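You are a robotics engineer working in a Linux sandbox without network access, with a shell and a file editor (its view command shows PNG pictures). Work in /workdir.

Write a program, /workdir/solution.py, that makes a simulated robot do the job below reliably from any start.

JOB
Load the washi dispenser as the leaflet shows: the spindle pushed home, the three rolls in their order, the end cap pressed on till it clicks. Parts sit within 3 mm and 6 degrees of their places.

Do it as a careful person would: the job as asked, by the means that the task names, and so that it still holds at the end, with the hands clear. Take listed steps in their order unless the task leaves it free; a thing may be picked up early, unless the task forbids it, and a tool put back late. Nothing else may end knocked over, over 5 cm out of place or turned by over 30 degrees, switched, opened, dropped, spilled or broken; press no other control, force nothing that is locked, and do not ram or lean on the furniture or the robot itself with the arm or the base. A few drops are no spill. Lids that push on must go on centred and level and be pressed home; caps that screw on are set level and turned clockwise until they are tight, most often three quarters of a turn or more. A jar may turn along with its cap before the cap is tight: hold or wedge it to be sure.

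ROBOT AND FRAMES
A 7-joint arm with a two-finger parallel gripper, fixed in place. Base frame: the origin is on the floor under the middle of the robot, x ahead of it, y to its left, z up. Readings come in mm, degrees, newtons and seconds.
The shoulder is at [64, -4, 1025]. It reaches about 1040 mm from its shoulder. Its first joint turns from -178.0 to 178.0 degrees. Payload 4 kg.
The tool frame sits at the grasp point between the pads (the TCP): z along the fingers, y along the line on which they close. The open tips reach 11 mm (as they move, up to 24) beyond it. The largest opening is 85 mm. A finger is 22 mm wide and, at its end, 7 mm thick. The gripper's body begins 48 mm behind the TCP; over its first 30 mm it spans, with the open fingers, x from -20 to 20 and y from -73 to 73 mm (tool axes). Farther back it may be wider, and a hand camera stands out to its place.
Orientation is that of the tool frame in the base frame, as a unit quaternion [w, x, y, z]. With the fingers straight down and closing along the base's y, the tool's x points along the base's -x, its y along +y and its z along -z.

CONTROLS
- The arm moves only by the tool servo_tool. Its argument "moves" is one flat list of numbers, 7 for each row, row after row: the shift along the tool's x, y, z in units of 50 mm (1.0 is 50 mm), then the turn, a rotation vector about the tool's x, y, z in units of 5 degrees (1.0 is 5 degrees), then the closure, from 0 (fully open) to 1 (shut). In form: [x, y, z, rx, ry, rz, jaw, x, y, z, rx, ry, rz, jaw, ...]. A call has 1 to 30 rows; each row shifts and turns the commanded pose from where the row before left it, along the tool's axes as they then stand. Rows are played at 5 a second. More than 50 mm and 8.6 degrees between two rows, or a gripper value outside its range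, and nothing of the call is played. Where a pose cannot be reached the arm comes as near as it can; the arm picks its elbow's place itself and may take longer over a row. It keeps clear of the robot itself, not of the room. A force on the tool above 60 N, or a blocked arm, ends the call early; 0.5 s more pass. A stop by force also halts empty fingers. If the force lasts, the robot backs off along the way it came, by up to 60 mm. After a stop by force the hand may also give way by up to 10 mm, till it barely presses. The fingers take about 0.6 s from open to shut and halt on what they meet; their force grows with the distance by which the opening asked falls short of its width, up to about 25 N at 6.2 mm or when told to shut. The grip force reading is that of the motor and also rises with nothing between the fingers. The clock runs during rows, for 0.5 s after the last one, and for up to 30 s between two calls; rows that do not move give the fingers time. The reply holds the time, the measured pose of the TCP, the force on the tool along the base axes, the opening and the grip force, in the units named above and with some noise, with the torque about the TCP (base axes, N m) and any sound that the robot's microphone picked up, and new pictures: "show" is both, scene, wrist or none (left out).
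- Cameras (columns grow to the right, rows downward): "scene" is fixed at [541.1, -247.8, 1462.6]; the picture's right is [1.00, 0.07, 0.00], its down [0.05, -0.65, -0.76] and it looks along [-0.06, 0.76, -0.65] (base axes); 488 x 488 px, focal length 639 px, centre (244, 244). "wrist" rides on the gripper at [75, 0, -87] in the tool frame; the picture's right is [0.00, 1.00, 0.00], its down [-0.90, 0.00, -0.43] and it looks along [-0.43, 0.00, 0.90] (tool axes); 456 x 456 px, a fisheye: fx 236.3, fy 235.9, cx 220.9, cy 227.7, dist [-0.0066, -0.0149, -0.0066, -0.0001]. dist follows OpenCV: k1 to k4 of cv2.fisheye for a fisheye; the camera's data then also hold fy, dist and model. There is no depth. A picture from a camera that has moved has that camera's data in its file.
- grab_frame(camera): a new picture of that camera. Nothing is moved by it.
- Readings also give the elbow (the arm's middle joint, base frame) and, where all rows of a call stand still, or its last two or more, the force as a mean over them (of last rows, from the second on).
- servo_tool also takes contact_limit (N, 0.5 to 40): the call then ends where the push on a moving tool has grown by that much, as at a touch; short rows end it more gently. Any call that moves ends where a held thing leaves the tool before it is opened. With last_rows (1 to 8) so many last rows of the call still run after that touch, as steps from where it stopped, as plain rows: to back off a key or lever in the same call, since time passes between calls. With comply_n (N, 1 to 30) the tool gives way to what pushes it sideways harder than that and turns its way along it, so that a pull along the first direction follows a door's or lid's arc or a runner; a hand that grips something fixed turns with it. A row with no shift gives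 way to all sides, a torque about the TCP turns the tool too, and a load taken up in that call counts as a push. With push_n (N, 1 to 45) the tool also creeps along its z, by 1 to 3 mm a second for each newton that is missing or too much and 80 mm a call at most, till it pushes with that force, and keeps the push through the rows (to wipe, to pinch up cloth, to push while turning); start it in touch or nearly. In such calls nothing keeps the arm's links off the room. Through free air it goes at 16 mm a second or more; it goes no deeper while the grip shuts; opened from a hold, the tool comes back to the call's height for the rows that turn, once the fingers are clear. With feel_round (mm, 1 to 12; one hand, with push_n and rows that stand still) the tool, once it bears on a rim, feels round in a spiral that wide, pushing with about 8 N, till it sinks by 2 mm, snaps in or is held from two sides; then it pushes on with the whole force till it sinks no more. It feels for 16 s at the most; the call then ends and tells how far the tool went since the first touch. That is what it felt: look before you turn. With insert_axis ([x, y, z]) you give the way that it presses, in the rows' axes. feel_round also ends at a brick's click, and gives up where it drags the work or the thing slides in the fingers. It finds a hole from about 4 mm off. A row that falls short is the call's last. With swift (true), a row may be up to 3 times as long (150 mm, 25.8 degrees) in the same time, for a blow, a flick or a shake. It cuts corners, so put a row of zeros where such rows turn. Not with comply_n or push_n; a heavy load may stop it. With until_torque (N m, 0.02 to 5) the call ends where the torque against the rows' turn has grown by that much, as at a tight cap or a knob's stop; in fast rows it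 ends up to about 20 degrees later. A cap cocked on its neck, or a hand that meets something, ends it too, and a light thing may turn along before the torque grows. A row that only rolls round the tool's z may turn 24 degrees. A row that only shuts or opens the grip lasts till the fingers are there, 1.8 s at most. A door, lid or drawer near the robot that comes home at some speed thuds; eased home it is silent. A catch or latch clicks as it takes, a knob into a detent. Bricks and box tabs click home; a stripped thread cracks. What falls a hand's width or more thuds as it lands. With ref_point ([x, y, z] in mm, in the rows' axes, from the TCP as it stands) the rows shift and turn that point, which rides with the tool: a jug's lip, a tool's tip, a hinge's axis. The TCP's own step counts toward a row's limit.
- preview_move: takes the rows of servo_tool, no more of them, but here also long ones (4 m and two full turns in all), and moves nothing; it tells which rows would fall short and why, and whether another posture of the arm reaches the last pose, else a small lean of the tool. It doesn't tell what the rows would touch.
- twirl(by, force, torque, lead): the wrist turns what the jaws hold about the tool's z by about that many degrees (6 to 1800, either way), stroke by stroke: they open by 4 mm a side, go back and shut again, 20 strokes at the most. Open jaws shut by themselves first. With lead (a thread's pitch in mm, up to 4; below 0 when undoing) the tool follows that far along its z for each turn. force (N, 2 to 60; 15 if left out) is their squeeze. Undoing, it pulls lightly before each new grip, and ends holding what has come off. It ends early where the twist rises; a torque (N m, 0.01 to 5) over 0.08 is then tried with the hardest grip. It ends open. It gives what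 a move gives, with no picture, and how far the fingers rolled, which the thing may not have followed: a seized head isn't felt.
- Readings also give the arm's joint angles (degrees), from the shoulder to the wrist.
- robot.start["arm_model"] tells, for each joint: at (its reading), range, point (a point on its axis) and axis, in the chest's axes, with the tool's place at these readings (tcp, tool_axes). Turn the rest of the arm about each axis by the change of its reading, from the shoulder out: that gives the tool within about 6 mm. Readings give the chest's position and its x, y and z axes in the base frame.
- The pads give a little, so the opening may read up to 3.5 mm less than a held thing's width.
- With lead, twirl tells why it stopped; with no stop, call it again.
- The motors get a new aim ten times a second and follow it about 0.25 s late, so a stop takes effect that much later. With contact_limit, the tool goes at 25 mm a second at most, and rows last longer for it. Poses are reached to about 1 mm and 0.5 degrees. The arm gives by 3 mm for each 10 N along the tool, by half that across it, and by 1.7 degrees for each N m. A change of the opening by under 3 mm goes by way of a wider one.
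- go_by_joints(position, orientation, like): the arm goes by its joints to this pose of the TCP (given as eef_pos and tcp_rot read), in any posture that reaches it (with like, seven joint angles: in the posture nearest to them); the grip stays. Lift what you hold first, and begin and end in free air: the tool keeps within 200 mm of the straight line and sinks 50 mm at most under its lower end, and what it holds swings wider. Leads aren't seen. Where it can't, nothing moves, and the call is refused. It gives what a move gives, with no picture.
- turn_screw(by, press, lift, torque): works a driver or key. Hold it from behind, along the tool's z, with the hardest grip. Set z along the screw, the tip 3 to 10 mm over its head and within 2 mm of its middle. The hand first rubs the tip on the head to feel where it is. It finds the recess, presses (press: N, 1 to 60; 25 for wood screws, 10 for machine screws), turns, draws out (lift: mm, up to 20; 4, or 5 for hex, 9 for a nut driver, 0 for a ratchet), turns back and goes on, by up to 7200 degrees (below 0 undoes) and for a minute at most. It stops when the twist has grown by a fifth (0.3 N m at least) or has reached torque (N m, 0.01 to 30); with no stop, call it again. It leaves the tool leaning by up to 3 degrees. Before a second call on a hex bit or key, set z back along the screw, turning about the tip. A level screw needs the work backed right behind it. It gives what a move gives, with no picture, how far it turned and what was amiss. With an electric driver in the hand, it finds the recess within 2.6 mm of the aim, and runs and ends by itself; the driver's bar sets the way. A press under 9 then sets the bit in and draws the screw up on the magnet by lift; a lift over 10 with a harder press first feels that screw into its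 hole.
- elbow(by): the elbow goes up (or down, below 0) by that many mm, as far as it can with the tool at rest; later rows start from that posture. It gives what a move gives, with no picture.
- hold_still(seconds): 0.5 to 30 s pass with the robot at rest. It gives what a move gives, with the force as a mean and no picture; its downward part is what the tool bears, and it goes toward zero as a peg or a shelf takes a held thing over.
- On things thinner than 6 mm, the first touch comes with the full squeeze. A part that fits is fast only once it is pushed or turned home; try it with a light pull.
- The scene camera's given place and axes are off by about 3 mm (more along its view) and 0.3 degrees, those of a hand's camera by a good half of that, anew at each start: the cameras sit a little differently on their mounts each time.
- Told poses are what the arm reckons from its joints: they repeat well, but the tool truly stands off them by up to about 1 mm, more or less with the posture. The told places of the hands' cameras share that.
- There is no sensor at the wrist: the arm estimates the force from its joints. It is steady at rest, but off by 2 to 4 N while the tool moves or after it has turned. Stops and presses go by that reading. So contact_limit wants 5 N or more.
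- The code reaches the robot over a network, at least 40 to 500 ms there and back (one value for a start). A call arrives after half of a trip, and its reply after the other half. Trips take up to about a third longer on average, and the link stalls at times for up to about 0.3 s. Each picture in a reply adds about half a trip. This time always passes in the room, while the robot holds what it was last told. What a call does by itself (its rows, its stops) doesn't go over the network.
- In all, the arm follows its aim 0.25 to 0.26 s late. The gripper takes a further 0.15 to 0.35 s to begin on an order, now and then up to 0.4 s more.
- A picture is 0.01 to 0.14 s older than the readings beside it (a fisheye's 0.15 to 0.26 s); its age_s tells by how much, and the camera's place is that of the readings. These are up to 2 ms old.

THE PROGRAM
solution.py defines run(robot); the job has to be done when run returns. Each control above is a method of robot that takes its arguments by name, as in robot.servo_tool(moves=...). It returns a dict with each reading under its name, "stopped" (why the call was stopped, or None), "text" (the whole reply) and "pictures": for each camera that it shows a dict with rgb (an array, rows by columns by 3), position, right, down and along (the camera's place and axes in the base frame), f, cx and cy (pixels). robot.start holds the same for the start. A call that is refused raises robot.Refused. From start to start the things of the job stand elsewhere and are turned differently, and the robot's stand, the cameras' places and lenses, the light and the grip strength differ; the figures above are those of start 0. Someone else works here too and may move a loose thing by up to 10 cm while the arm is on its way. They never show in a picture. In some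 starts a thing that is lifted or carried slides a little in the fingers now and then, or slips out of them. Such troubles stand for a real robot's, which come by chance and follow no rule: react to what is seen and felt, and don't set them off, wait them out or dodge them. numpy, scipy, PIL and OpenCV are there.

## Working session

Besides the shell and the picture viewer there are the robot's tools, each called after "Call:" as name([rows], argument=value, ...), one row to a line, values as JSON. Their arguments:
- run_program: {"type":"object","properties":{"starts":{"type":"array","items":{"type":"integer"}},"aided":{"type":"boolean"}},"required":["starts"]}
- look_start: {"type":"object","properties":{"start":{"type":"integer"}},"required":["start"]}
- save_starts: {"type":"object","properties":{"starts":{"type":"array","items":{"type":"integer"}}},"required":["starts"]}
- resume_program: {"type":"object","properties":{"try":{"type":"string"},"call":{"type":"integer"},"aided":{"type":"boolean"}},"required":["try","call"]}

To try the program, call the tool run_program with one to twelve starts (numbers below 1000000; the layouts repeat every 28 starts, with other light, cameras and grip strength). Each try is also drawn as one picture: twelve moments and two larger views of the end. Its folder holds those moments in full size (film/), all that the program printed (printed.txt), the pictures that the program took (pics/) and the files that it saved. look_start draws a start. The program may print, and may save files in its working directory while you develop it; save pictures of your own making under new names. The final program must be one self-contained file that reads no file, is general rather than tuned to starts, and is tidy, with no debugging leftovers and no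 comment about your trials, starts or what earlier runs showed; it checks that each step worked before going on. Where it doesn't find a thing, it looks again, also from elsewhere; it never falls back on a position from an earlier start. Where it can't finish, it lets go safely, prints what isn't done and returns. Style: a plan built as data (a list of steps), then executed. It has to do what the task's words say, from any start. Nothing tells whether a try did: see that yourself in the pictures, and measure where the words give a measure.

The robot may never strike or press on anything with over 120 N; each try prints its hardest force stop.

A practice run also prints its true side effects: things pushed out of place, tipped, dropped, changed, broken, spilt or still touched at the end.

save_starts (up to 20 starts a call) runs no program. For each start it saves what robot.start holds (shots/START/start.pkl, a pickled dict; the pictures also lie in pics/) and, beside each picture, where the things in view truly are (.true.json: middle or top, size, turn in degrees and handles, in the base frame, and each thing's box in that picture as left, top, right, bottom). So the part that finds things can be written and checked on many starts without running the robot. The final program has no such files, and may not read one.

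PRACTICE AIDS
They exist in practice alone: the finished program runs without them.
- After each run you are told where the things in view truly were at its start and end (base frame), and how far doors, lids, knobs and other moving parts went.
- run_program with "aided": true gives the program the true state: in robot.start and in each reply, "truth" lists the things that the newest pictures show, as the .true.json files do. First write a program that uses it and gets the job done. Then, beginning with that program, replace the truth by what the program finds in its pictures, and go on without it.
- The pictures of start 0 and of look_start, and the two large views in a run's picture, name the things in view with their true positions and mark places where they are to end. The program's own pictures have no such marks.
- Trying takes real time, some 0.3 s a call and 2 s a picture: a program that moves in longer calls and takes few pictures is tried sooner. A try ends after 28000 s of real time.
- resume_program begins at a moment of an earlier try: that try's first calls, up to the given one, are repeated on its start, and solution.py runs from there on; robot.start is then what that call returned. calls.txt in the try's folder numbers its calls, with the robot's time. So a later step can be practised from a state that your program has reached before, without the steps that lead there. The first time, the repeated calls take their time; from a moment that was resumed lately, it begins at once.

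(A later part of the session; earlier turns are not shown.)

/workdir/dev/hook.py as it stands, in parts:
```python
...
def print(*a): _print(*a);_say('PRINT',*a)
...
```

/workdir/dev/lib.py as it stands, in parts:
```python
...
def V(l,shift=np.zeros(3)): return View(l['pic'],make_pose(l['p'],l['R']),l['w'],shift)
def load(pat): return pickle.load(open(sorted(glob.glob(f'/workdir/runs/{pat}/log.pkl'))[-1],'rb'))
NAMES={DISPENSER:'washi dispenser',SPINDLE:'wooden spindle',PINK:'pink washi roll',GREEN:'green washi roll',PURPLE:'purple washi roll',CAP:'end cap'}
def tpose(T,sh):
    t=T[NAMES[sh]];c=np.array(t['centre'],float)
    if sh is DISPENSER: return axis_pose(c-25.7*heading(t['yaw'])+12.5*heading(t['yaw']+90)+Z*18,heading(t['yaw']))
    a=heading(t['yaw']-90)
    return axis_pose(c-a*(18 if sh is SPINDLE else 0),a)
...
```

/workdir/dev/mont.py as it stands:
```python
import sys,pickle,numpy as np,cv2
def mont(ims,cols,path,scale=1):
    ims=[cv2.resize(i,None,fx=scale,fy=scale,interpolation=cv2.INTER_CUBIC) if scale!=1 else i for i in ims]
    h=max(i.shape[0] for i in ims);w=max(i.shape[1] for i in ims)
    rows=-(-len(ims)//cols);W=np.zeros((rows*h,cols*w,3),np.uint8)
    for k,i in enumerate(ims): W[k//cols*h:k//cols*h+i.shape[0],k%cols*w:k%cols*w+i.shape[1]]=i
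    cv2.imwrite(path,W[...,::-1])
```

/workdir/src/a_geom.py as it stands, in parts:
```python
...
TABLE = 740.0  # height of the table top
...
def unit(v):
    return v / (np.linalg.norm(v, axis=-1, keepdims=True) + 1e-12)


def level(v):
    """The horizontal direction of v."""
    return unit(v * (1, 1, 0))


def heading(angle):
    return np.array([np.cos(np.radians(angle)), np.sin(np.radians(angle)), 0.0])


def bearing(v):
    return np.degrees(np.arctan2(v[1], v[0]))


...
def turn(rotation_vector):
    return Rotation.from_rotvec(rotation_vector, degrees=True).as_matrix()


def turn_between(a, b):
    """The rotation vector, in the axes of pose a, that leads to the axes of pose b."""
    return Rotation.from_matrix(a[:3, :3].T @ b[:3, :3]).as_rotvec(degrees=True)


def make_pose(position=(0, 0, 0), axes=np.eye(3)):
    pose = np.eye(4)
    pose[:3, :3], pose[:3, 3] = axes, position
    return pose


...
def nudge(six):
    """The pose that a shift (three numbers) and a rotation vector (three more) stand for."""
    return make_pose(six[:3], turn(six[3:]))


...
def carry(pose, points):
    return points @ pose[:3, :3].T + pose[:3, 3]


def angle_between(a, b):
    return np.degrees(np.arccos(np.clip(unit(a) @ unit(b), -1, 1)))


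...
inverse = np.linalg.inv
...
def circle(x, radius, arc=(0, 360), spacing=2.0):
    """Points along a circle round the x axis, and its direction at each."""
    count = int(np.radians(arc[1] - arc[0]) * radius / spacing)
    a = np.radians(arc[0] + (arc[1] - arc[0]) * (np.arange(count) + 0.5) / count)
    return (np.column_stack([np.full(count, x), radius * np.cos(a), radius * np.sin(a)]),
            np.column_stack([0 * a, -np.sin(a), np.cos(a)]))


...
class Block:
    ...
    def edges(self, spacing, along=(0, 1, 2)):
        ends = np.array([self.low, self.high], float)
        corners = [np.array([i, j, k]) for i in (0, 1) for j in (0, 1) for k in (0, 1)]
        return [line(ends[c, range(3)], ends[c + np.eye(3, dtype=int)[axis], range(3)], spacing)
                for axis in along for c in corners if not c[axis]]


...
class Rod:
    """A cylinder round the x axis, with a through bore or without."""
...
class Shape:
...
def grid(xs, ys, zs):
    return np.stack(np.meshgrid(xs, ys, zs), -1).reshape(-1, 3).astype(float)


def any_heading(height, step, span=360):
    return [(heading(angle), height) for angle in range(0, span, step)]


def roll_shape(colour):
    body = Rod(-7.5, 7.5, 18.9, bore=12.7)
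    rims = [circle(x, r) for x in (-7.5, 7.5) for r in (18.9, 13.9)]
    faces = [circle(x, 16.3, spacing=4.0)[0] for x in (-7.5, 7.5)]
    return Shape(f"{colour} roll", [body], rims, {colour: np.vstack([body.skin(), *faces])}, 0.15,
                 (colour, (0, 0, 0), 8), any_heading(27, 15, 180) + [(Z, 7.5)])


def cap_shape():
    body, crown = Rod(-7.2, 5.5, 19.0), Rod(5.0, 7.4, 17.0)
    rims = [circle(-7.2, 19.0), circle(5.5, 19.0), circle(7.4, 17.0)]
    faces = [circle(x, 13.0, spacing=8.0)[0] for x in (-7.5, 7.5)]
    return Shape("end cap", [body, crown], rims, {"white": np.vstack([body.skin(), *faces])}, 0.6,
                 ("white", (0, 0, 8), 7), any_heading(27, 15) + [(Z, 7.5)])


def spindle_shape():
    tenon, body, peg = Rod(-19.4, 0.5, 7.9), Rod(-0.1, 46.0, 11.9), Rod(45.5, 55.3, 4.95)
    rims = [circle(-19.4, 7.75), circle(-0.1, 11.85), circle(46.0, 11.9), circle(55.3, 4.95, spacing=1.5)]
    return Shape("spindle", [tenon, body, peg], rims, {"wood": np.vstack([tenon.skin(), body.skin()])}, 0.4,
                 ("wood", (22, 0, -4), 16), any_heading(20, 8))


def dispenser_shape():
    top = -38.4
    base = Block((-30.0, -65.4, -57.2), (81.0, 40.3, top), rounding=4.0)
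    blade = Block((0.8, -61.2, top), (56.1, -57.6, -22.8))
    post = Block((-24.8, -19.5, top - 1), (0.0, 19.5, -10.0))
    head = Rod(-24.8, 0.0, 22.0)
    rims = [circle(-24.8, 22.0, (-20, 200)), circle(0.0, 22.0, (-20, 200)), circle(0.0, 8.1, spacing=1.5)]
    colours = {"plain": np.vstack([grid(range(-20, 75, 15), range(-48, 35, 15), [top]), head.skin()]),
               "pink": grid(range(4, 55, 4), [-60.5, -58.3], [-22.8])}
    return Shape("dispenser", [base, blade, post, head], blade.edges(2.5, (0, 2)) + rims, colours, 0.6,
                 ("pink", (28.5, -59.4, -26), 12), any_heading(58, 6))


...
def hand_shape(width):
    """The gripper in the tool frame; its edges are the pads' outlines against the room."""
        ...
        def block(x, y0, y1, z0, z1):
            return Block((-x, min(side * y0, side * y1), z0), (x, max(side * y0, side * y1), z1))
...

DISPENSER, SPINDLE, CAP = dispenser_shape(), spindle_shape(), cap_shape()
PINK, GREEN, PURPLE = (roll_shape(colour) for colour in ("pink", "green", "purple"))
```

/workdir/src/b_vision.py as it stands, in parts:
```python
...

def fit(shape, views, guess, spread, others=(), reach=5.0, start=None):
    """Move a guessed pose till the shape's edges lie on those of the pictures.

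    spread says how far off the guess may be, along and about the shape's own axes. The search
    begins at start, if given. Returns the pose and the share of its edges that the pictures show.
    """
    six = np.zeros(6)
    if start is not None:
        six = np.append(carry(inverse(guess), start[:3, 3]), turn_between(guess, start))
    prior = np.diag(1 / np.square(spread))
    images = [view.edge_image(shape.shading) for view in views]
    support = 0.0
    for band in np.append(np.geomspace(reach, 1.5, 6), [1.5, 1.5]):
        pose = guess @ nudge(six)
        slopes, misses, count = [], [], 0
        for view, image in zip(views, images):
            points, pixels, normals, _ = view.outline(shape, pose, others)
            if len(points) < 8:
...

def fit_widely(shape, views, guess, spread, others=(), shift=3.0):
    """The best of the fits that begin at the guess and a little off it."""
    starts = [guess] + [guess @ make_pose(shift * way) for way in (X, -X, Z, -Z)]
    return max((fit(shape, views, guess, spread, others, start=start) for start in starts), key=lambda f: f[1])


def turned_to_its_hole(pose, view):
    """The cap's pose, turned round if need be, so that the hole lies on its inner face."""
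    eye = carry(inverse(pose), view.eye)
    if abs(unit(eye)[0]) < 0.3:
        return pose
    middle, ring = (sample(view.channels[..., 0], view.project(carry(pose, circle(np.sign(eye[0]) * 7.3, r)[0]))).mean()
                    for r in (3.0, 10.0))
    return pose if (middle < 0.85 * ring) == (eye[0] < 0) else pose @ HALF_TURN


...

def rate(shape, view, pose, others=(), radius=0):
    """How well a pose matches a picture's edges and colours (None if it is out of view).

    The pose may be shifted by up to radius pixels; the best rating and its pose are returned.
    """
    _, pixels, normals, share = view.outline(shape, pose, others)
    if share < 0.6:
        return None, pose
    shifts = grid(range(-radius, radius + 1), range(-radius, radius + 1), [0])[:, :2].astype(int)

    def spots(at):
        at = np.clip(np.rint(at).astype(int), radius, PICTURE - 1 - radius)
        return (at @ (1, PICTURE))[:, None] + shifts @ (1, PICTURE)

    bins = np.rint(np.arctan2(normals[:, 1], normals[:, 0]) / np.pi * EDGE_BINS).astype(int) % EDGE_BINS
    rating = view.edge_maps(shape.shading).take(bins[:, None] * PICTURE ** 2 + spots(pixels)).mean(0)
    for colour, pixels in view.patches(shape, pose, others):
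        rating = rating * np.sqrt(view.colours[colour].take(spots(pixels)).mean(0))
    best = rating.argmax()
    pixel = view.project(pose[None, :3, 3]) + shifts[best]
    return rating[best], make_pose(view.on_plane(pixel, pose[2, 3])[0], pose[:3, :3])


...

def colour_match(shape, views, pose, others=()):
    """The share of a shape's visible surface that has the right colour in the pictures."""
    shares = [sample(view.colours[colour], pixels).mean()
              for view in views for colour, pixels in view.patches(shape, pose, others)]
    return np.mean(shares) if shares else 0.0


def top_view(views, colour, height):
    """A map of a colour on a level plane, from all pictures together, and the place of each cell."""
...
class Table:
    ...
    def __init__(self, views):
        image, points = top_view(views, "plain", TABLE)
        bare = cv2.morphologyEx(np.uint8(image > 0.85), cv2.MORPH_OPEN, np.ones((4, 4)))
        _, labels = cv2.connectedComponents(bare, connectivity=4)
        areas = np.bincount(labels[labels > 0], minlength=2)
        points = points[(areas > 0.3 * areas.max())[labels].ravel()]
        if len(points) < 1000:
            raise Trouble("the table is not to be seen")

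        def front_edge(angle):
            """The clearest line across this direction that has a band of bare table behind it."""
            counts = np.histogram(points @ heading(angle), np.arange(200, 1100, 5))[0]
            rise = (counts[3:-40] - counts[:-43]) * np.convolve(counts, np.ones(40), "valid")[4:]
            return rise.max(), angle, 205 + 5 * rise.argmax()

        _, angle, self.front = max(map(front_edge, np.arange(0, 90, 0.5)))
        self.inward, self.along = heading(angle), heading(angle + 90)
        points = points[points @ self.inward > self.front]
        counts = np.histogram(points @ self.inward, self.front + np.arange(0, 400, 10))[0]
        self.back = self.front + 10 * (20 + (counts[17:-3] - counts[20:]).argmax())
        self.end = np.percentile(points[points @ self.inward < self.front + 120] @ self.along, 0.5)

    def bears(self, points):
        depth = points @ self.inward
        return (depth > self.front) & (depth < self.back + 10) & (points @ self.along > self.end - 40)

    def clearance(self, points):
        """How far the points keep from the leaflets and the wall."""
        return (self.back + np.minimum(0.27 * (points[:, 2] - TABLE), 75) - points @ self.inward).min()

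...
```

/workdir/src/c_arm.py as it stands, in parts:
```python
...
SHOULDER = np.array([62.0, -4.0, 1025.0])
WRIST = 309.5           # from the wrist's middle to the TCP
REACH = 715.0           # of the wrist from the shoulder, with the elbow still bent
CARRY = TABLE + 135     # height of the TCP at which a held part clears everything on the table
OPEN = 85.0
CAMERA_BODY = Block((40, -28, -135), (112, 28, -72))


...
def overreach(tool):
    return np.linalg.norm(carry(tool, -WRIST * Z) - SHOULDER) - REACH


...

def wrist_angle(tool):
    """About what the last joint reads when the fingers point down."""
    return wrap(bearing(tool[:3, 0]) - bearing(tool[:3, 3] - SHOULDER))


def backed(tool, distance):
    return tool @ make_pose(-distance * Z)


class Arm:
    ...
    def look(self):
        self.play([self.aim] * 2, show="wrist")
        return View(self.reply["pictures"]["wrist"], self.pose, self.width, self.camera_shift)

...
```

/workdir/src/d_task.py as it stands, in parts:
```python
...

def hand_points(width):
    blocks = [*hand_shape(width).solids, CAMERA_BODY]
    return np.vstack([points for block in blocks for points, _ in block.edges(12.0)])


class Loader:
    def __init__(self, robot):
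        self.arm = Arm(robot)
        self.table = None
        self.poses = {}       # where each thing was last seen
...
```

Call:
resume_program(try="014_start4", call=171)

```text
start 4: the program ran to its end; ended at 354 s after 12 calls; force stops 0; side effects: wd cap is still touched; picture: runs/015_start4/film.png
truly, at the start (base frame, mm): washi dispenser middle [547.0, 407.0, 780.0], turned 24.0 degrees; wooden spindle middle [791.0, 166.0, 760.0], turned 60.0 degrees; pink washi roll middle [689.0, 276.0, 767.0], turned -130.0 degrees; green washi roll middle [708.0, 64.0, 767.0], turned 29.0 degrees; purple washi roll middle [681.0, 112.0, 767.0], turned 29.0 degrees; end cap middle [730.0, 239.0, 767.0], turned 50.0 degrees; heart bead middle [333.0, 525.0, 760.0], turned -45.0 degrees; gold spacer middle [365.0, 493.0, 754.0], turned -45.0 degrees; marble pen holder middle [290.0, 629.0, 762.0], turned -45.0 degrees; purple bead middle [398.0, 460.0, 757.0], turned -45.0 degrees; bead board middle [385.0, 513.0, 748.0], turned -45.0 degrees; green bead middle [405.0, 533.0, 757.0], turned -45.0 degrees; knurled end knob middle [438.0, 500.0, 758.0], turned -135.0 degrees; pen barrel middle [165.0, 732.0, 761.0], turned 135.0 degrees
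truly, at the end (base frame, mm): washi dispenser middle [538.0, 403.0, 780.0], turned 26.0 degrees; pink washi roll middle [518.0, 407.0, 796.0], turned -76.0 degrees; green washi roll middle [531.0, 413.0, 796.0], turned 125.0 degrees; purple washi roll middle [545.0, 420.0, 795.0], turned 131.0 degrees; end cap middle [561.0, 427.0, 796.0], turned -94.0 degrees; knurled end knob middle [438.0, 500.0, 758.0], turned -135.0 degrees; purple bead middle [398.0, 460.0, 757.0], turned -45.0 degrees; leaflet middle [753.0, 445.0, 883.0], turned -45.0 degrees; green bead middle [405.0, 533.0, 757.0], turned -45.0 degrees; bead board middle [385.0, 513.0, 748.0], turned -45.0 degrees; gold spacer middle [365.0, 493.0, 754.0], turned -45.0 degrees; roll rest middle [709.0, 257.0, 745.0], turned -40.0 degrees; gold spacer middle [373.0, 565.0, 754.0], turned -45.0 degrees; heart bead middle [333.0, 525.0, 760.0], turned -45.0 degrees; marble pen holder middle [290.0, 629.0, 762.0], turned -45.0 degrees; spindle rest middle [796.0, 162.0, 745.0], turned -30.0 degrees
down x -0.5 z -4.3 F 1.6 Fz 4.1  
p x -0.2 z -4.1 F 3.9 Fz 3.1  
p x 0.1 z -4.0 F 6.3 Fz 3.1  
p x 0.0 z -4.0 F 7.9 Fz 3.2  
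p x 1.2 z -3.5 F 7.9 Fz 3.5 snap 
p x 1.2 z -3.2 F 9.4 Fz 2.5  
p x 2.0 z -2.8 F 9.9 Fz 2.4  
p x 4.6 z -3.3 F 9.7 Fz 3.1  
p x 4.6 z -3.3 F 9.8 Fz 2.7  
p x 6.5 z -3.6 F 8.9 Fz 2.7  
p x 7.1 z -3.5 F 9.4 Fz 3.2  
p x 8.4 z -3.4 F 9.4 Fz 2.6
```

```bash
cd /workdir/dev && cat > t12.py <<'E'
from lib import *
SH={s.name:s for s in NAMES}
R={};DZ=[]
for f in sorted(glob.glob(f'/workdir/runs/{sys.argv[1]}/log.pkl')):
    L=pickle.load(open(f,'rb'));Q={}
    for a,b in zip(L,L[1:]):
        if not a['held'] or 'dispenser' not in b['poses'] or a['tag'] not in('insert','line_up'): continue
        if b['held']!=a['held'] or b['tag'] not in('push','finish') and a['held'] not in('end cap','spindle'): pass
        T=tpose(a['truth'],DISPENSER);sh=SH[a['held']];tool=make_pose(a['p'],a['R']);h=tool@b['in_hand']
        c=h[:3,3]+h[:3,0]*18*(sh is SPINDLE);e=(c-a['truth'][NAMES[sh]]['centre'])@T[:3,:3]
        d=carry(inverse(T),b['poses']['dispenser'][:3,3])
        if abs(e).max()>4: continue
        key=(sh.name.split()[-1],int(np.sign(a['in_hand'][0,0])))
        R.setdefault(key,[]).append([*e,*d,*(e-d)]);Q.setdefault(key,[]).append([*e,*d,*(e-d)])
    print(f[14:-8],L[-1]['shift'],' '.join('%s%+d z %.1f/%.1f'%(*k,np.mean(r,0)[2],np.mean(r,0)[5]) for k,r in Q.items()))
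for k,r in sorted(R.items()): print(str(k).ljust(16),len(r),'held',np.mean(r,0)[:3],'disp',np.mean(r,0)[3:6],'diff',np.mean(r,0)[6:],'sd',np.std(r,0)[6:])
E
python t12.py '01[04]*'
```

```text
010_start0 [ 0.59  2.33 -0.55] spindle+1 z -1.5/-1.6 roll+1 z -0.8/-1.5 cap+1 z -2.3/-1.5
010_start13 [ 2.3   0.69 -3.15] spindle-1 z -0.8/-0.2
010_start19 [-0.85  1.32 -1.61] spindle-1 z -1.4/-0.4 roll-1 z -0.0/-0.6 cap-1 z -0.3/-0.3
010_start26 [0.76 0.45 1.1 ] spindle-1 z -0.4/0.7 roll-1 z 0.2/1.0 cap-1 z -0.3/0.9
014_start1 [-0.78 -0.24  2.53] spindle+1 z 0.2/0.5 roll+1 z 0.3/0.5 cap+1 z -0.2/0.3
014_start13 [ 2.44  0.52 -3.26] spindle-1 z -0.9/-0.1 roll-1 z 0.1/-0.1
014_start2 [-1.57 -0.03  1.44] spindle-1 z -1.0/0.4 roll-1 z 0.0/0.3 cap-1 z -0.4/0.3
014_start3 [0.78 0.4  0.56] spindle-1 z 0.2/0.2 roll-1 z 0.8/0.6
014_start4 [2.73 0.79 1.32] spindle-1 z -0.4/0.1 roll-1 z 0.3/-0.1 cap-1 z -1.5/-0.0
014_start5 [ 1.47  0.69 -1.02] spindle+1 z 0.2/-0.3 roll+1 z 0.1/-0.2 cap+1 z -1.0/-0.2
('cap', -1)      4 held [ 0.71  0.1  -0.64] disp [-0.24 -0.17  0.19] diff [ 0.95  0.27 -0.82] sd [0.25 0.25 0.57]
('cap', 1)       5 held [-0.66  0.23 -1.08] disp [-0.2   0.24 -0.39] diff [-0.46 -0.01 -0.7 ] sd [0.36 0.51 0.2 ]
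('roll', -1)     15 held [-0.2   0.06  0.16] disp [-0.1  -0.09  0.13] diff [-0.1   0.15  0.03] sd [0.44 0.4  0.54]
('roll', 1)      9 held [-0.16  0.12 -0.1 ] disp [-0.46  0.09 -0.38] diff [0.29 0.02 0.29] sd [0.35 0.32 0.43]
('spindle', -1)  36 held [ 0.89  0.26 -0.87] disp [-0.02  0.28 -0.17] diff [ 0.91 -0.02 -0.71] sd [0.43 0.32 0.36]
('spindle', 1)   3 held [-0.28  0.19 -0.38] disp [-0.22  0.44 -0.45] diff [-0.06 -0.25  0.07] sd [0.5  0.22 0.35]
```

```bash
cd /workdir/dev && python - <<'E'
from lib import *
ims=[]
for s in (0,2,8,20,26,6,24,27,12,16):
    st=pickle.load(open(f'../shots/{s}/start.pkl','rb'));p=st['pictures']['scene']
    w,x,y,z=st['tcp_rot'];T=make_pose(st['eef_pos'],Rotation.from_quat([x,y,z,w]).as_matrix())
    A=np.column_stack([p[k] for k in('right','down','along')])
    def pr(P):
        q=(P-p['position'])@A;return q[:,:2]/q[:,2:]*p['f']+(p['cx'],p['cy'])
    c=pr(carry(T,np.array([[35,0,-80.]])))[0].astype(int)
    if not(60<c[0]<430 and 30<c[1]<430): continue
    im=cv2.copyMakeBorder(p['rgb'],130,130,130,130,0)[c[1]:c[1]+260,c[0]:c[0]+260]
    im=cv2.resize(np.clip(im*1.4,0,255).astype(np.uint8),None,fx=2,fy=2,interpolation=cv2.INTER_CUBIC)
    for b,col in((CAMERA_BODY,(255,0,0)),(Block((-37,-45,-140),(37,45,-68)),(0,255,0)),(Block((-46,-46,-300),(46,46,-140)),(0,128,255))):
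        for pts,_ in b.edges(3.):
            for q in pr(carry(T,pts)): cv2.circle(im,tuple(((q-c+130)*2).astype(int)),1,col,-1)
    ims.append(im)
print(len(ims));mont(ims[:3],3,'../v/a.png')
E
```

```text
9
```

View /workdir/v/a.png

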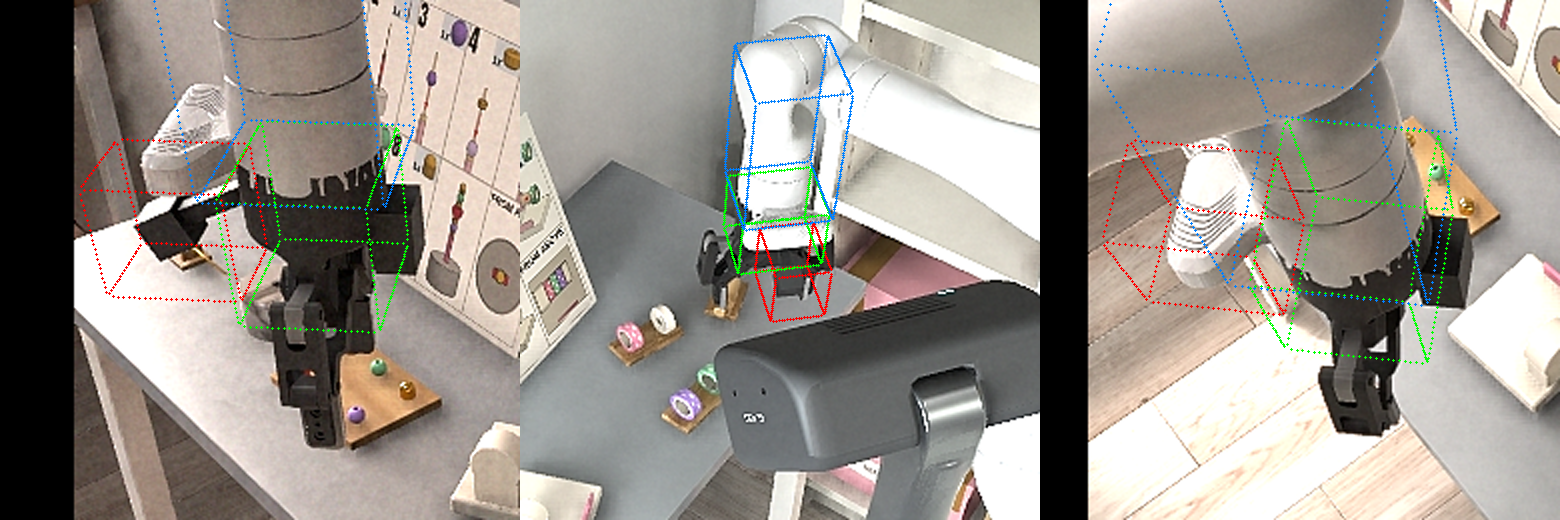

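```bash
cd /workdir && python - <<'E'
s=open('src/a_geom.py').read()
s=s.replace('''    body, crown = Rod(-7.2, 5.5, 19.0), Rod(5.0, 7.4, 17.0)
    rims = [circle(-7.2, 19.0), circle(5.5, 19.0), circle(7.4, 17.0)]''','''    body, crown = Rod(-7.2, 5.5, 18.87), Rod(5.0, 7.4, 16.9)
    rims = [circle(-7.2, 18.87), circle(5.5, 18.87), circle(7.4, 16.9)]''')
s=s.replace('''def any_heading(height, step, span=360):
    return [(heading(angle), height) for angle in range(0, span, step)]
''','''def any_heading(heights, step, span=360):
    return [(heading(angle), height) for height in heights for angle in range(0, span, step)]


def disc_lies(span):
    """A roll or the cap stands on a rest or the table, or lies flat there or on the dispenser."""
    return any_heading((27, 19), 15, span) + [(Z, height) for height in (7.5, 17, 26.5)]
''')
s=s.replace("any_heading(27, 15, 180) + [(Z, 7.5)])","disc_lies(180))").replace("any_heading(27, 15) + [(Z, 7.5)])","disc_lies(360))")
s=s.replace("any_heading(20, 8))","any_heading((20, 12), 8))").replace("any_heading(58, 6))","any_heading((58,), 6))")
s=s.replace('''DISPENSER, SPINDLE, CAP =''','''def hand_points(width):
    """Points on the gripper, its camera and the wrist, for keeping them clear of things."""
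    blocks = [*hand_shape(width).solids, Block((45, -20, -120), (98, 20, -80)), Block((-60, -28, -135), (0, 28, -85))]
    wrist = [Block((-46, -48, -180), (85, 48, -138)), Block((-46, -46, -350), (46, 46, -180))]
    return np.vstack([points for group, spacing in ((blocks, 12), (wrist, 25)) for block in group
                      for points, _ in block.edges(spacing)] + [grid(*zip(b.low, b.high)) for b in blocks])


DISPENSER, SPINDLE, CAP =''')
open('src/a_geom.py','w').write(s)

s=open('src/b_vision.py').read()
a=s.index('def fit_widely(');b=s.index('def turned_to_its_hole')
s=s[:a]+s[b:]
s=s.replace('''def fit(shape, views, guess, spread, others=(), reach=5.0, start=None):''','''def fit(shape, views, guess, spread, others=(), reach=5.0):''')
s=s.replace('''    spread says how far off the guess may be, along and about the shape's own axes. The search
    begins at start, if given. Returns the pose and the share of its edges that the pictures show.
    """
    six = np.zeros(6)
    if start is not None:
        six = np.append(carry(inverse(guess), start[:3, 3]), turn_between(guess, start))
''','''    spread says how far off the guess may be, along and about the shape's own axes. Returns the
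    pose and its support: the share of its visible edges that the pictures show.
    """
    six = np.zeros(6)
''')
s=s.replace('''def rate(shape, view, pose, others=(), radius=0):''','''def rate(shape, view, pose, others=(), radius=0, least_share=0.5):''').replace("if share < 0.6:","if share < least_share:")
s=s.replace('''def colour_match(''','''def fit_widely(shape, views, guess, spread, span, others=()):
    """Like fit, for a guess that may be off by up to span; colours that don't match halve the support."""
    steps = [step * np.arange(-(most // step), most // step + 1) for most, step in zip(span, (4, 4, 4, 10, 10, 10))]
    starts = [guess @ nudge(np.array(six, float)) for six in product(*steps)]
    starts.sort(key=lambda start: -(rate(shape, views[-1], start, others, 2, 0.15)[0] or 0))

    def refined(start):
        pose, support = fit(shape, views, start, spread, others)
        return pose, support * (1 if colour_match(shape, views, pose, others) > 0.25 else 0.5)

    return refined(max(map(refined, [guess] + starts[:5]), key=lambda hit: hit[1])[0])


def colour_match(''')
s=s.replace('''    def bears(self, points):''','''    def map_clutter(self, views):
        """Note which spots of the table top are not bare."""
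        image, points = top_view(views, "plain", TABLE)
        points = points[cv2.morphologyEx(np.uint8(image < 0.5), cv2.MORPH_OPEN, np.ones((2, 2))).ravel() > 0]
        self.clutter = points[self.bears(points) & (points @ self.inward > self.front + 15)]

    def bears(self, points):''')
s=s.replace('''        self.end = np.percentile(points[points @ self.inward < self.front + 120] @ self.along, 0.5)
''','''        self.end = np.percentile(points[points @ self.inward < self.front + 120] @ self.along, 0.5)
        self.map_clutter(views)
''')
s=s.replace('''        """How far the points keep from the leaflets and the wall."""
''','''        """How far the points keep from the leaflets and the wall behind them."""
''')
open('src/b_vision.py','w').write(s)

s=open('src/c_arm.py').read()
s=s.replace('''WRIST = 309.5           # from the wrist's middle to the TCP
''','''UPPER_ARM, FOREARM = 421.0, 314.0
WRIST = 309.5           # from the wrist's middle to the TCP
''').replace('''CAMERA_BODY = Block((40, -28, -135), (112, 28, -72))
''','')
a=s.index('def wrist_angle(');b=s.index('def backed(')
s=s[:a]+'''def wrist_joints(tool):
    """What the last three joints read at this pose if the elbow is up."""
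    way = carry(tool, -WRIST * Z) - SHOULDER
    span = np.clip(np.linalg.norm(way), 150, 730)
    elbow_axis = np.cross(Z, level(way))
    drop = np.degrees(np.arccos((span ** 2 + FOREARM ** 2 - UPPER_ARM ** 2) / (2 * span * FOREARM)))
    forearm = turn(drop * elbow_axis) @ unit(way)
    wrist_axis = unit(np.cross(forearm, tool[:3, 2]))
    return (angle_between(elbow_axis, wrist_axis), angle_between(forearm, tool[:3, 2]),
            bearing(np.cross(tool[:3, 2], wrist_axis) @ tool[:3, :3]))


def wrist_angle(tool):
    return wrist_joints(tool)[2]


def awkwardness(tool):
    """Nought if the arm takes this pose with all its joints well within their ranges."""
    twist, bend, roll = wrist_joints(tool)
    return (5 * max(0, overreach(tool), -390 - overreach(tool)) + max(0, twist - 80)
            + 4 * max(0, 20 - bend, bend - 103) + 0.5 * max(0, abs(roll) - 160))


'''+s[b:]
open('src/c_arm.py','w').write(s)
E
cd dev; cat > t13.py <<'E'
from lib import *
import time
SH={s.name:s for s in NAMES};ST={s.shape.name:s for s in PLAN}
R={}
for f in sorted(glob.glob(f'/workdir/runs/{sys.argv[1]}/log.pkl')):
    L=pickle.load(open(f,'rb'));first={}
    for k,(a,b) in enumerate(zip(L,L[1:])):
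        if not a['held'] or 'dispenser' not in b['poses']: continue
        g=first.setdefault(a['held'],a['in_hand'])
        if a['tag'] not in('insert','line_up','push','finish'): continue
        sh=SH[a['held']];v=V(a,a['shift']);T=tpose(a['truth'],DISPENSER)
        t=time.time();oth=[(SH[n],p) for n,p in a['poses'].items()]
        h,s=fit_widely(sh,[v],v.tool@g,(3,.5,3,.01,4,.7),(12,0,12,0,20,0),oth)
        c=h[:3,3]+h[:3,0]*18*(sh is SPINDLE);e=(c-a['truth'][NAMES[sh]]['centre'])@T[:3,:3]
        d=carry(inverse(T),b['poses']['dispenser'][:3,3]);col=colour_match(sh,[v],h,oth)
        key=(sh.name.split()[-1],int(np.sign(g[0,0])),a['tag'] in('push','finish'))
        R.setdefault(key,[]).append([*(e-d),s,col])
        if abs(e-d).max()>1.8 or s<.6: print(f[14:-8],k,key,e-d,'%.2f %.2f %.1fs'%(s,col,time.time()-t))
for k,r in sorted(R.items()): print(str(k).ljust(24),len(r),'diff',np.mean(r,0),'sd',np.std(r,0)[:3],'min',np.min(r,0)[3:])
E
python t13.py '01[04]*'
```

```text
010_start0 40 ('cap', 1, False) [  9.34  -0.67 -12.5 ] 0.52 0.69 0.9s
010_start13 9 ('spindle', -1, True) [ 3.43  0.02 -0.62] 0.76 0.99 0.9s
010_start13 20 ('spindle', -1, True) [ 4.16  0.45 -1.04] 0.76 0.99 0.9s
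010_start13 24 ('spindle', -1, True) [ 4.25 -0.38 -1.87] 0.78 0.99 0.9s
010_start13 29 ('spindle', -1, True) [ 4.62  0.07 -1.39] 0.81 1.00 0.9s
010_start13 39 ('spindle', -1, True) [ 4.55 -0.56 -1.17] 0.81 0.99 0.9s
010_start13 43 ('spindle', -1, True) [ 4.23 -0.5  -1.24] 0.86 0.99 0.8s
010_start13 48 ('spindle', -1, True) [ 3.94  0.41 -0.56] 0.76 0.99 0.9s
010_start13 70 ('spindle', -1, True) [ 3.95  0.03 -2.05] 0.88 0.99 0.8s
010_start13 84 ('spindle', -1, True) [ 4.56 -0.04 -0.87] 0.69 0.99 0.8s
010_start13 88 ('spindle', -1, True) [ 3.95  0.09 -1.43] 0.73 1.00 0.9s
010_start13 95 ('spindle', -1, True) [ 4.57 -0.5  -1.17] 0.74 0.99 0.8s
010_start19 11 ('spindle', -1, True) [ 2.77 -0.58 -0.84] 0.85 1.00 0.8s
010_start19 38 ('roll', -1, True) [ 2.91 -0.01 -1.99] 0.71 0.76 0.8s
010_start19 46 ('roll', -1, True) [ 2.84  0.01 -1.39] 0.85 0.83 0.7s
010_start19 54 ('roll', -1, True) [ 1.81 -0.25 -0.66] 0.78 0.94 0.7s
010_start19 61 ('cap', -1, False) [-9.27 -0.39 -3.26] 0.67 0.28 0.8s
010_start26 17 ('roll', -1, True) [-1.91  0.8   1.84] 0.85 0.92 0.7s
010_start26 40 ('cap', -1, False) [-8.97  0.27 -0.46] 0.31 0.23 0.7s
014_start1 45 ('cap', 1, False) [-0.12  0.57  0.04] 0.44 0.16 0.8s
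014_start2 16 ('roll', -1, True) [ 6.95  0.6  -6.87] 0.85 1.00 0.8s
014_start2 32 ('roll', -1, True) [ 1.88 -0.05 -1.51] 0.79 0.94 0.7s
014_start3 16 ('roll', -1, True) [-2.43  0.5   1.9 ] 0.72 0.88 0.7s
014_start3 24 ('roll', -1, True) [-38.71   0.86   0.74] 0.92 0.89 0.7s
014_start4 16 ('roll', -1, True) [ 8.04  0.74 -5.86] 0.80 0.94 0.7s
014_start4 44 ('cap', -1, False) [-9.49  0.37 -1.24] 0.60 0.46 0.7s
('cap', -1, False)       4 diff [-6.83  0.2  -1.28  0.59  0.35] sd [4.19 0.35 1.21] min [0.31 0.23]
('cap', 1, False)        5 diff [ 1.76  0.01 -2.63  0.75  0.39] sd [3.8  0.49 4.94] min [0.44 0.16]
('roll', -1, False)      16 diff [-0.15  0.14  0.08  0.88  0.95] sd [0.49 0.39 0.56] min [0.82 0.87]
('roll', -1, True)       17 diff [-0.7   0.35 -1.07  0.81  0.88] sd [9.84 0.53 2.24] min [0.71 0.76]
('roll', 1, False)       9 diff [0.29 0.01 0.28 0.87 0.95] sd [0.37 0.3  0.46] min [0.84 0.87]
('roll', 1, True)        11 diff [-0.21  0.01  0.25  0.83  0.94] sd [0.7  0.45 0.85] min [0.78 0.78]
('spindle', -1, False)   36 diff [ 0.71 -0.02 -0.26  0.82  0.99] sd [0.43 0.32 0.42] min [0.7  0.96]
('spindle', -1, True)    19 diff [ 2.83 -0.08 -0.85  0.79  0.98] sd [1.74 0.32 0.68] min [0.69 0.93]
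('spindle', 1, False)    3 diff [ 0.08 -0.22  0.21  0.83  0.99] sd [0.62 0.22 0.44] min [0.82 0.99]
('spindle', 1, True)     1 diff [0.78 0.02 0.87 0.86 0.99] sd [0. 0. 0.] min [0.86 0.99]
```

```bash
cd /workdir && sed -n '/PICKED pink/,/PICKED end/p' runs/014_start1/dev.txt | grep -vE 'follow|seat|inspect' | cut -c1-125; cd dev; python - <<'E'
from lib import *
L=load('014_start1');ims=[]
for k,l in enumerate(L):
    if l['tag']=='finish' or (l['tag']=='view_dispenser' and not l['held'] and L[k-1]['tag']=='finish'):
        ims.append(l['pic']['rgb'][110:350,110:330]);T=tpose(l['truth'],DISPENSER)
        print(k,[carry(inverse(T),np.array(l['truth'][NAMES[s]]['centre'],float))[0].round(1) for s in (PINK,GREEN,PURPLE)])
mont(ims[2:8],6,'../v/a.png',1.4)
E
```

```text
 87.6 PICKED pink roll sense +1 tilt 12 w 37.6 q [35. 52.  6. 72. -9. 45. 98.]
 93.0 #14 inhand pink roll [-6.9 -0.4 12.6] pitch 0.6 sup 0.88 w 37.6
 95.9 #15 inhand pink roll [-6.9 -0.4 12.8] pitch 0.5 sup 0.82 w 37.6
102.2 #16 inhand pink roll [-7.5 -0.3 13.5] pitch 0.4 sup 0.88 w 37.6
109.6   slid to 41.5: [41.8 -0.5  0.1]
115.6   slid to 8.6: [ 9.5 -1.  -0.3]
116.5 #17 inhand pink roll [-7.1 -0.4 12.2] pitch -0.6 sup 0.85 w 37.2
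126.9 INSPECT pink roll [ 8.9 -0.1 -0.9] true [ 9.5 -0.5 -1. ] q [ 70.  30.  23. 103. -15.  51.  23.]
141.9 PICKED green roll sense +1 tilt 1 w 37.6 q [ 47.  56.  44.  74. -39.  64. -33.]
147.8 #22 inhand green roll [-5.8 -0.2  9.7] pitch 0.5 sup 0.87 w 37.6
150.8 #23 inhand green roll [-5.3 -0.2  8.9] pitch 0.5 sup 0.84 w 37.2
156.9 #24 inhand green roll [-6.4 -0.1 10. ] pitch 0.4 sup 0.86 w 37.2
162.8   slid to 41.5: [41.5  0.3 -0.7]
166.7   slid to 23.8: [22.8  0.1 -0.4]
167.7 #25 inhand green roll [-7.  -0.3 10.7] pitch 1.3 sup 0.81 w 37.2
176.4 INSPECT green roll [25.8 -0.2 -0.8] true [26.5 -0.9 -2. ] q [ 70.  30.  23. 103. -15.  51.  23.]
191.5 PICKED purple roll sense +1 tilt 0 w 37.2 q [ 52.  53.  42.  80. -38.  62. -35.]
197.1 #30 inhand purple roll [-5.7 -0.4 11.4] pitch -4.7 sup 0.84 w 37.2
200.0 #31 inhand purple roll [-6.  -0.4  8.5] pitch -7.5 sup 0.88 w 36.8
206.2 #32 inhand purple roll [-6.4  0.   6.3] pitch -8.4 sup 0.84 w 36.8
212.7    stop: stopped in row 8: the force on the tool changed by as much as was aske  [ 0.7 -0.9  0.7]
214.7   slid to 41.5: [41.2  0.7 -0.7]
216.4   slid to 39.1: [39.1  0.6 -0.9]
217.4 #33 inhand purple roll [-7.2 -0.4  6.3] pitch -8.0 sup 0.85 w 36.8
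228.3 INSPECT purple roll [42.2  0.7 -1.8] true [41.7  0.1 -3. ] q [ 70.  30.  22. 103. -14.  50.  21.]
228.3 PRINT purple roll: it is 3.1 mm off its place
234.4 INSPECT purple roll [42.3  0.8 -2. ] true [41.7  0.1 -3. ] q [ 70.  30.  22. 104. -14.  50.  21.]
242.5   slid to 39.1: [39.9  1.3 -1.9]
243.5 #38 inhand purple roll [-6.6  0.1 11. ] pitch 1.6 sup 0.79 w 37.2
251.7 INSPECT purple roll [40.7  0.8 -2.2] true [40.8 -0.3 -3. ] q [ 70.  30.  22. 104. -14.  50.  22.]
267.9 PICKED end cap sense +1 tilt 12 w 37.2 q [ 47.  58.  44.  72. -48.  55. -52.]
17 [np.float64(10.9), np.float64(11.6), np.float64(17.4)]
18 [np.float64(9.5), np.float64(11.6), np.float64(17.4)]
25 [np.float64(8.6), np.float64(24.3), np.float64(17.4)]
26 [np.float64(9.5), np.float64(26.5), np.float64(17.4)]
33 [np.float64(10.4), np.float64(26.1), np.float64(41.7)]
34 [np.float64(10.4), np.float64(26.1), np.float64(41.7)]
38 [np.float64(10.4), np.float64(26.1), np.float64(40.4)]
39 [np.float64(10.4), np.float64(26.1), np.float64(40.8)]
```

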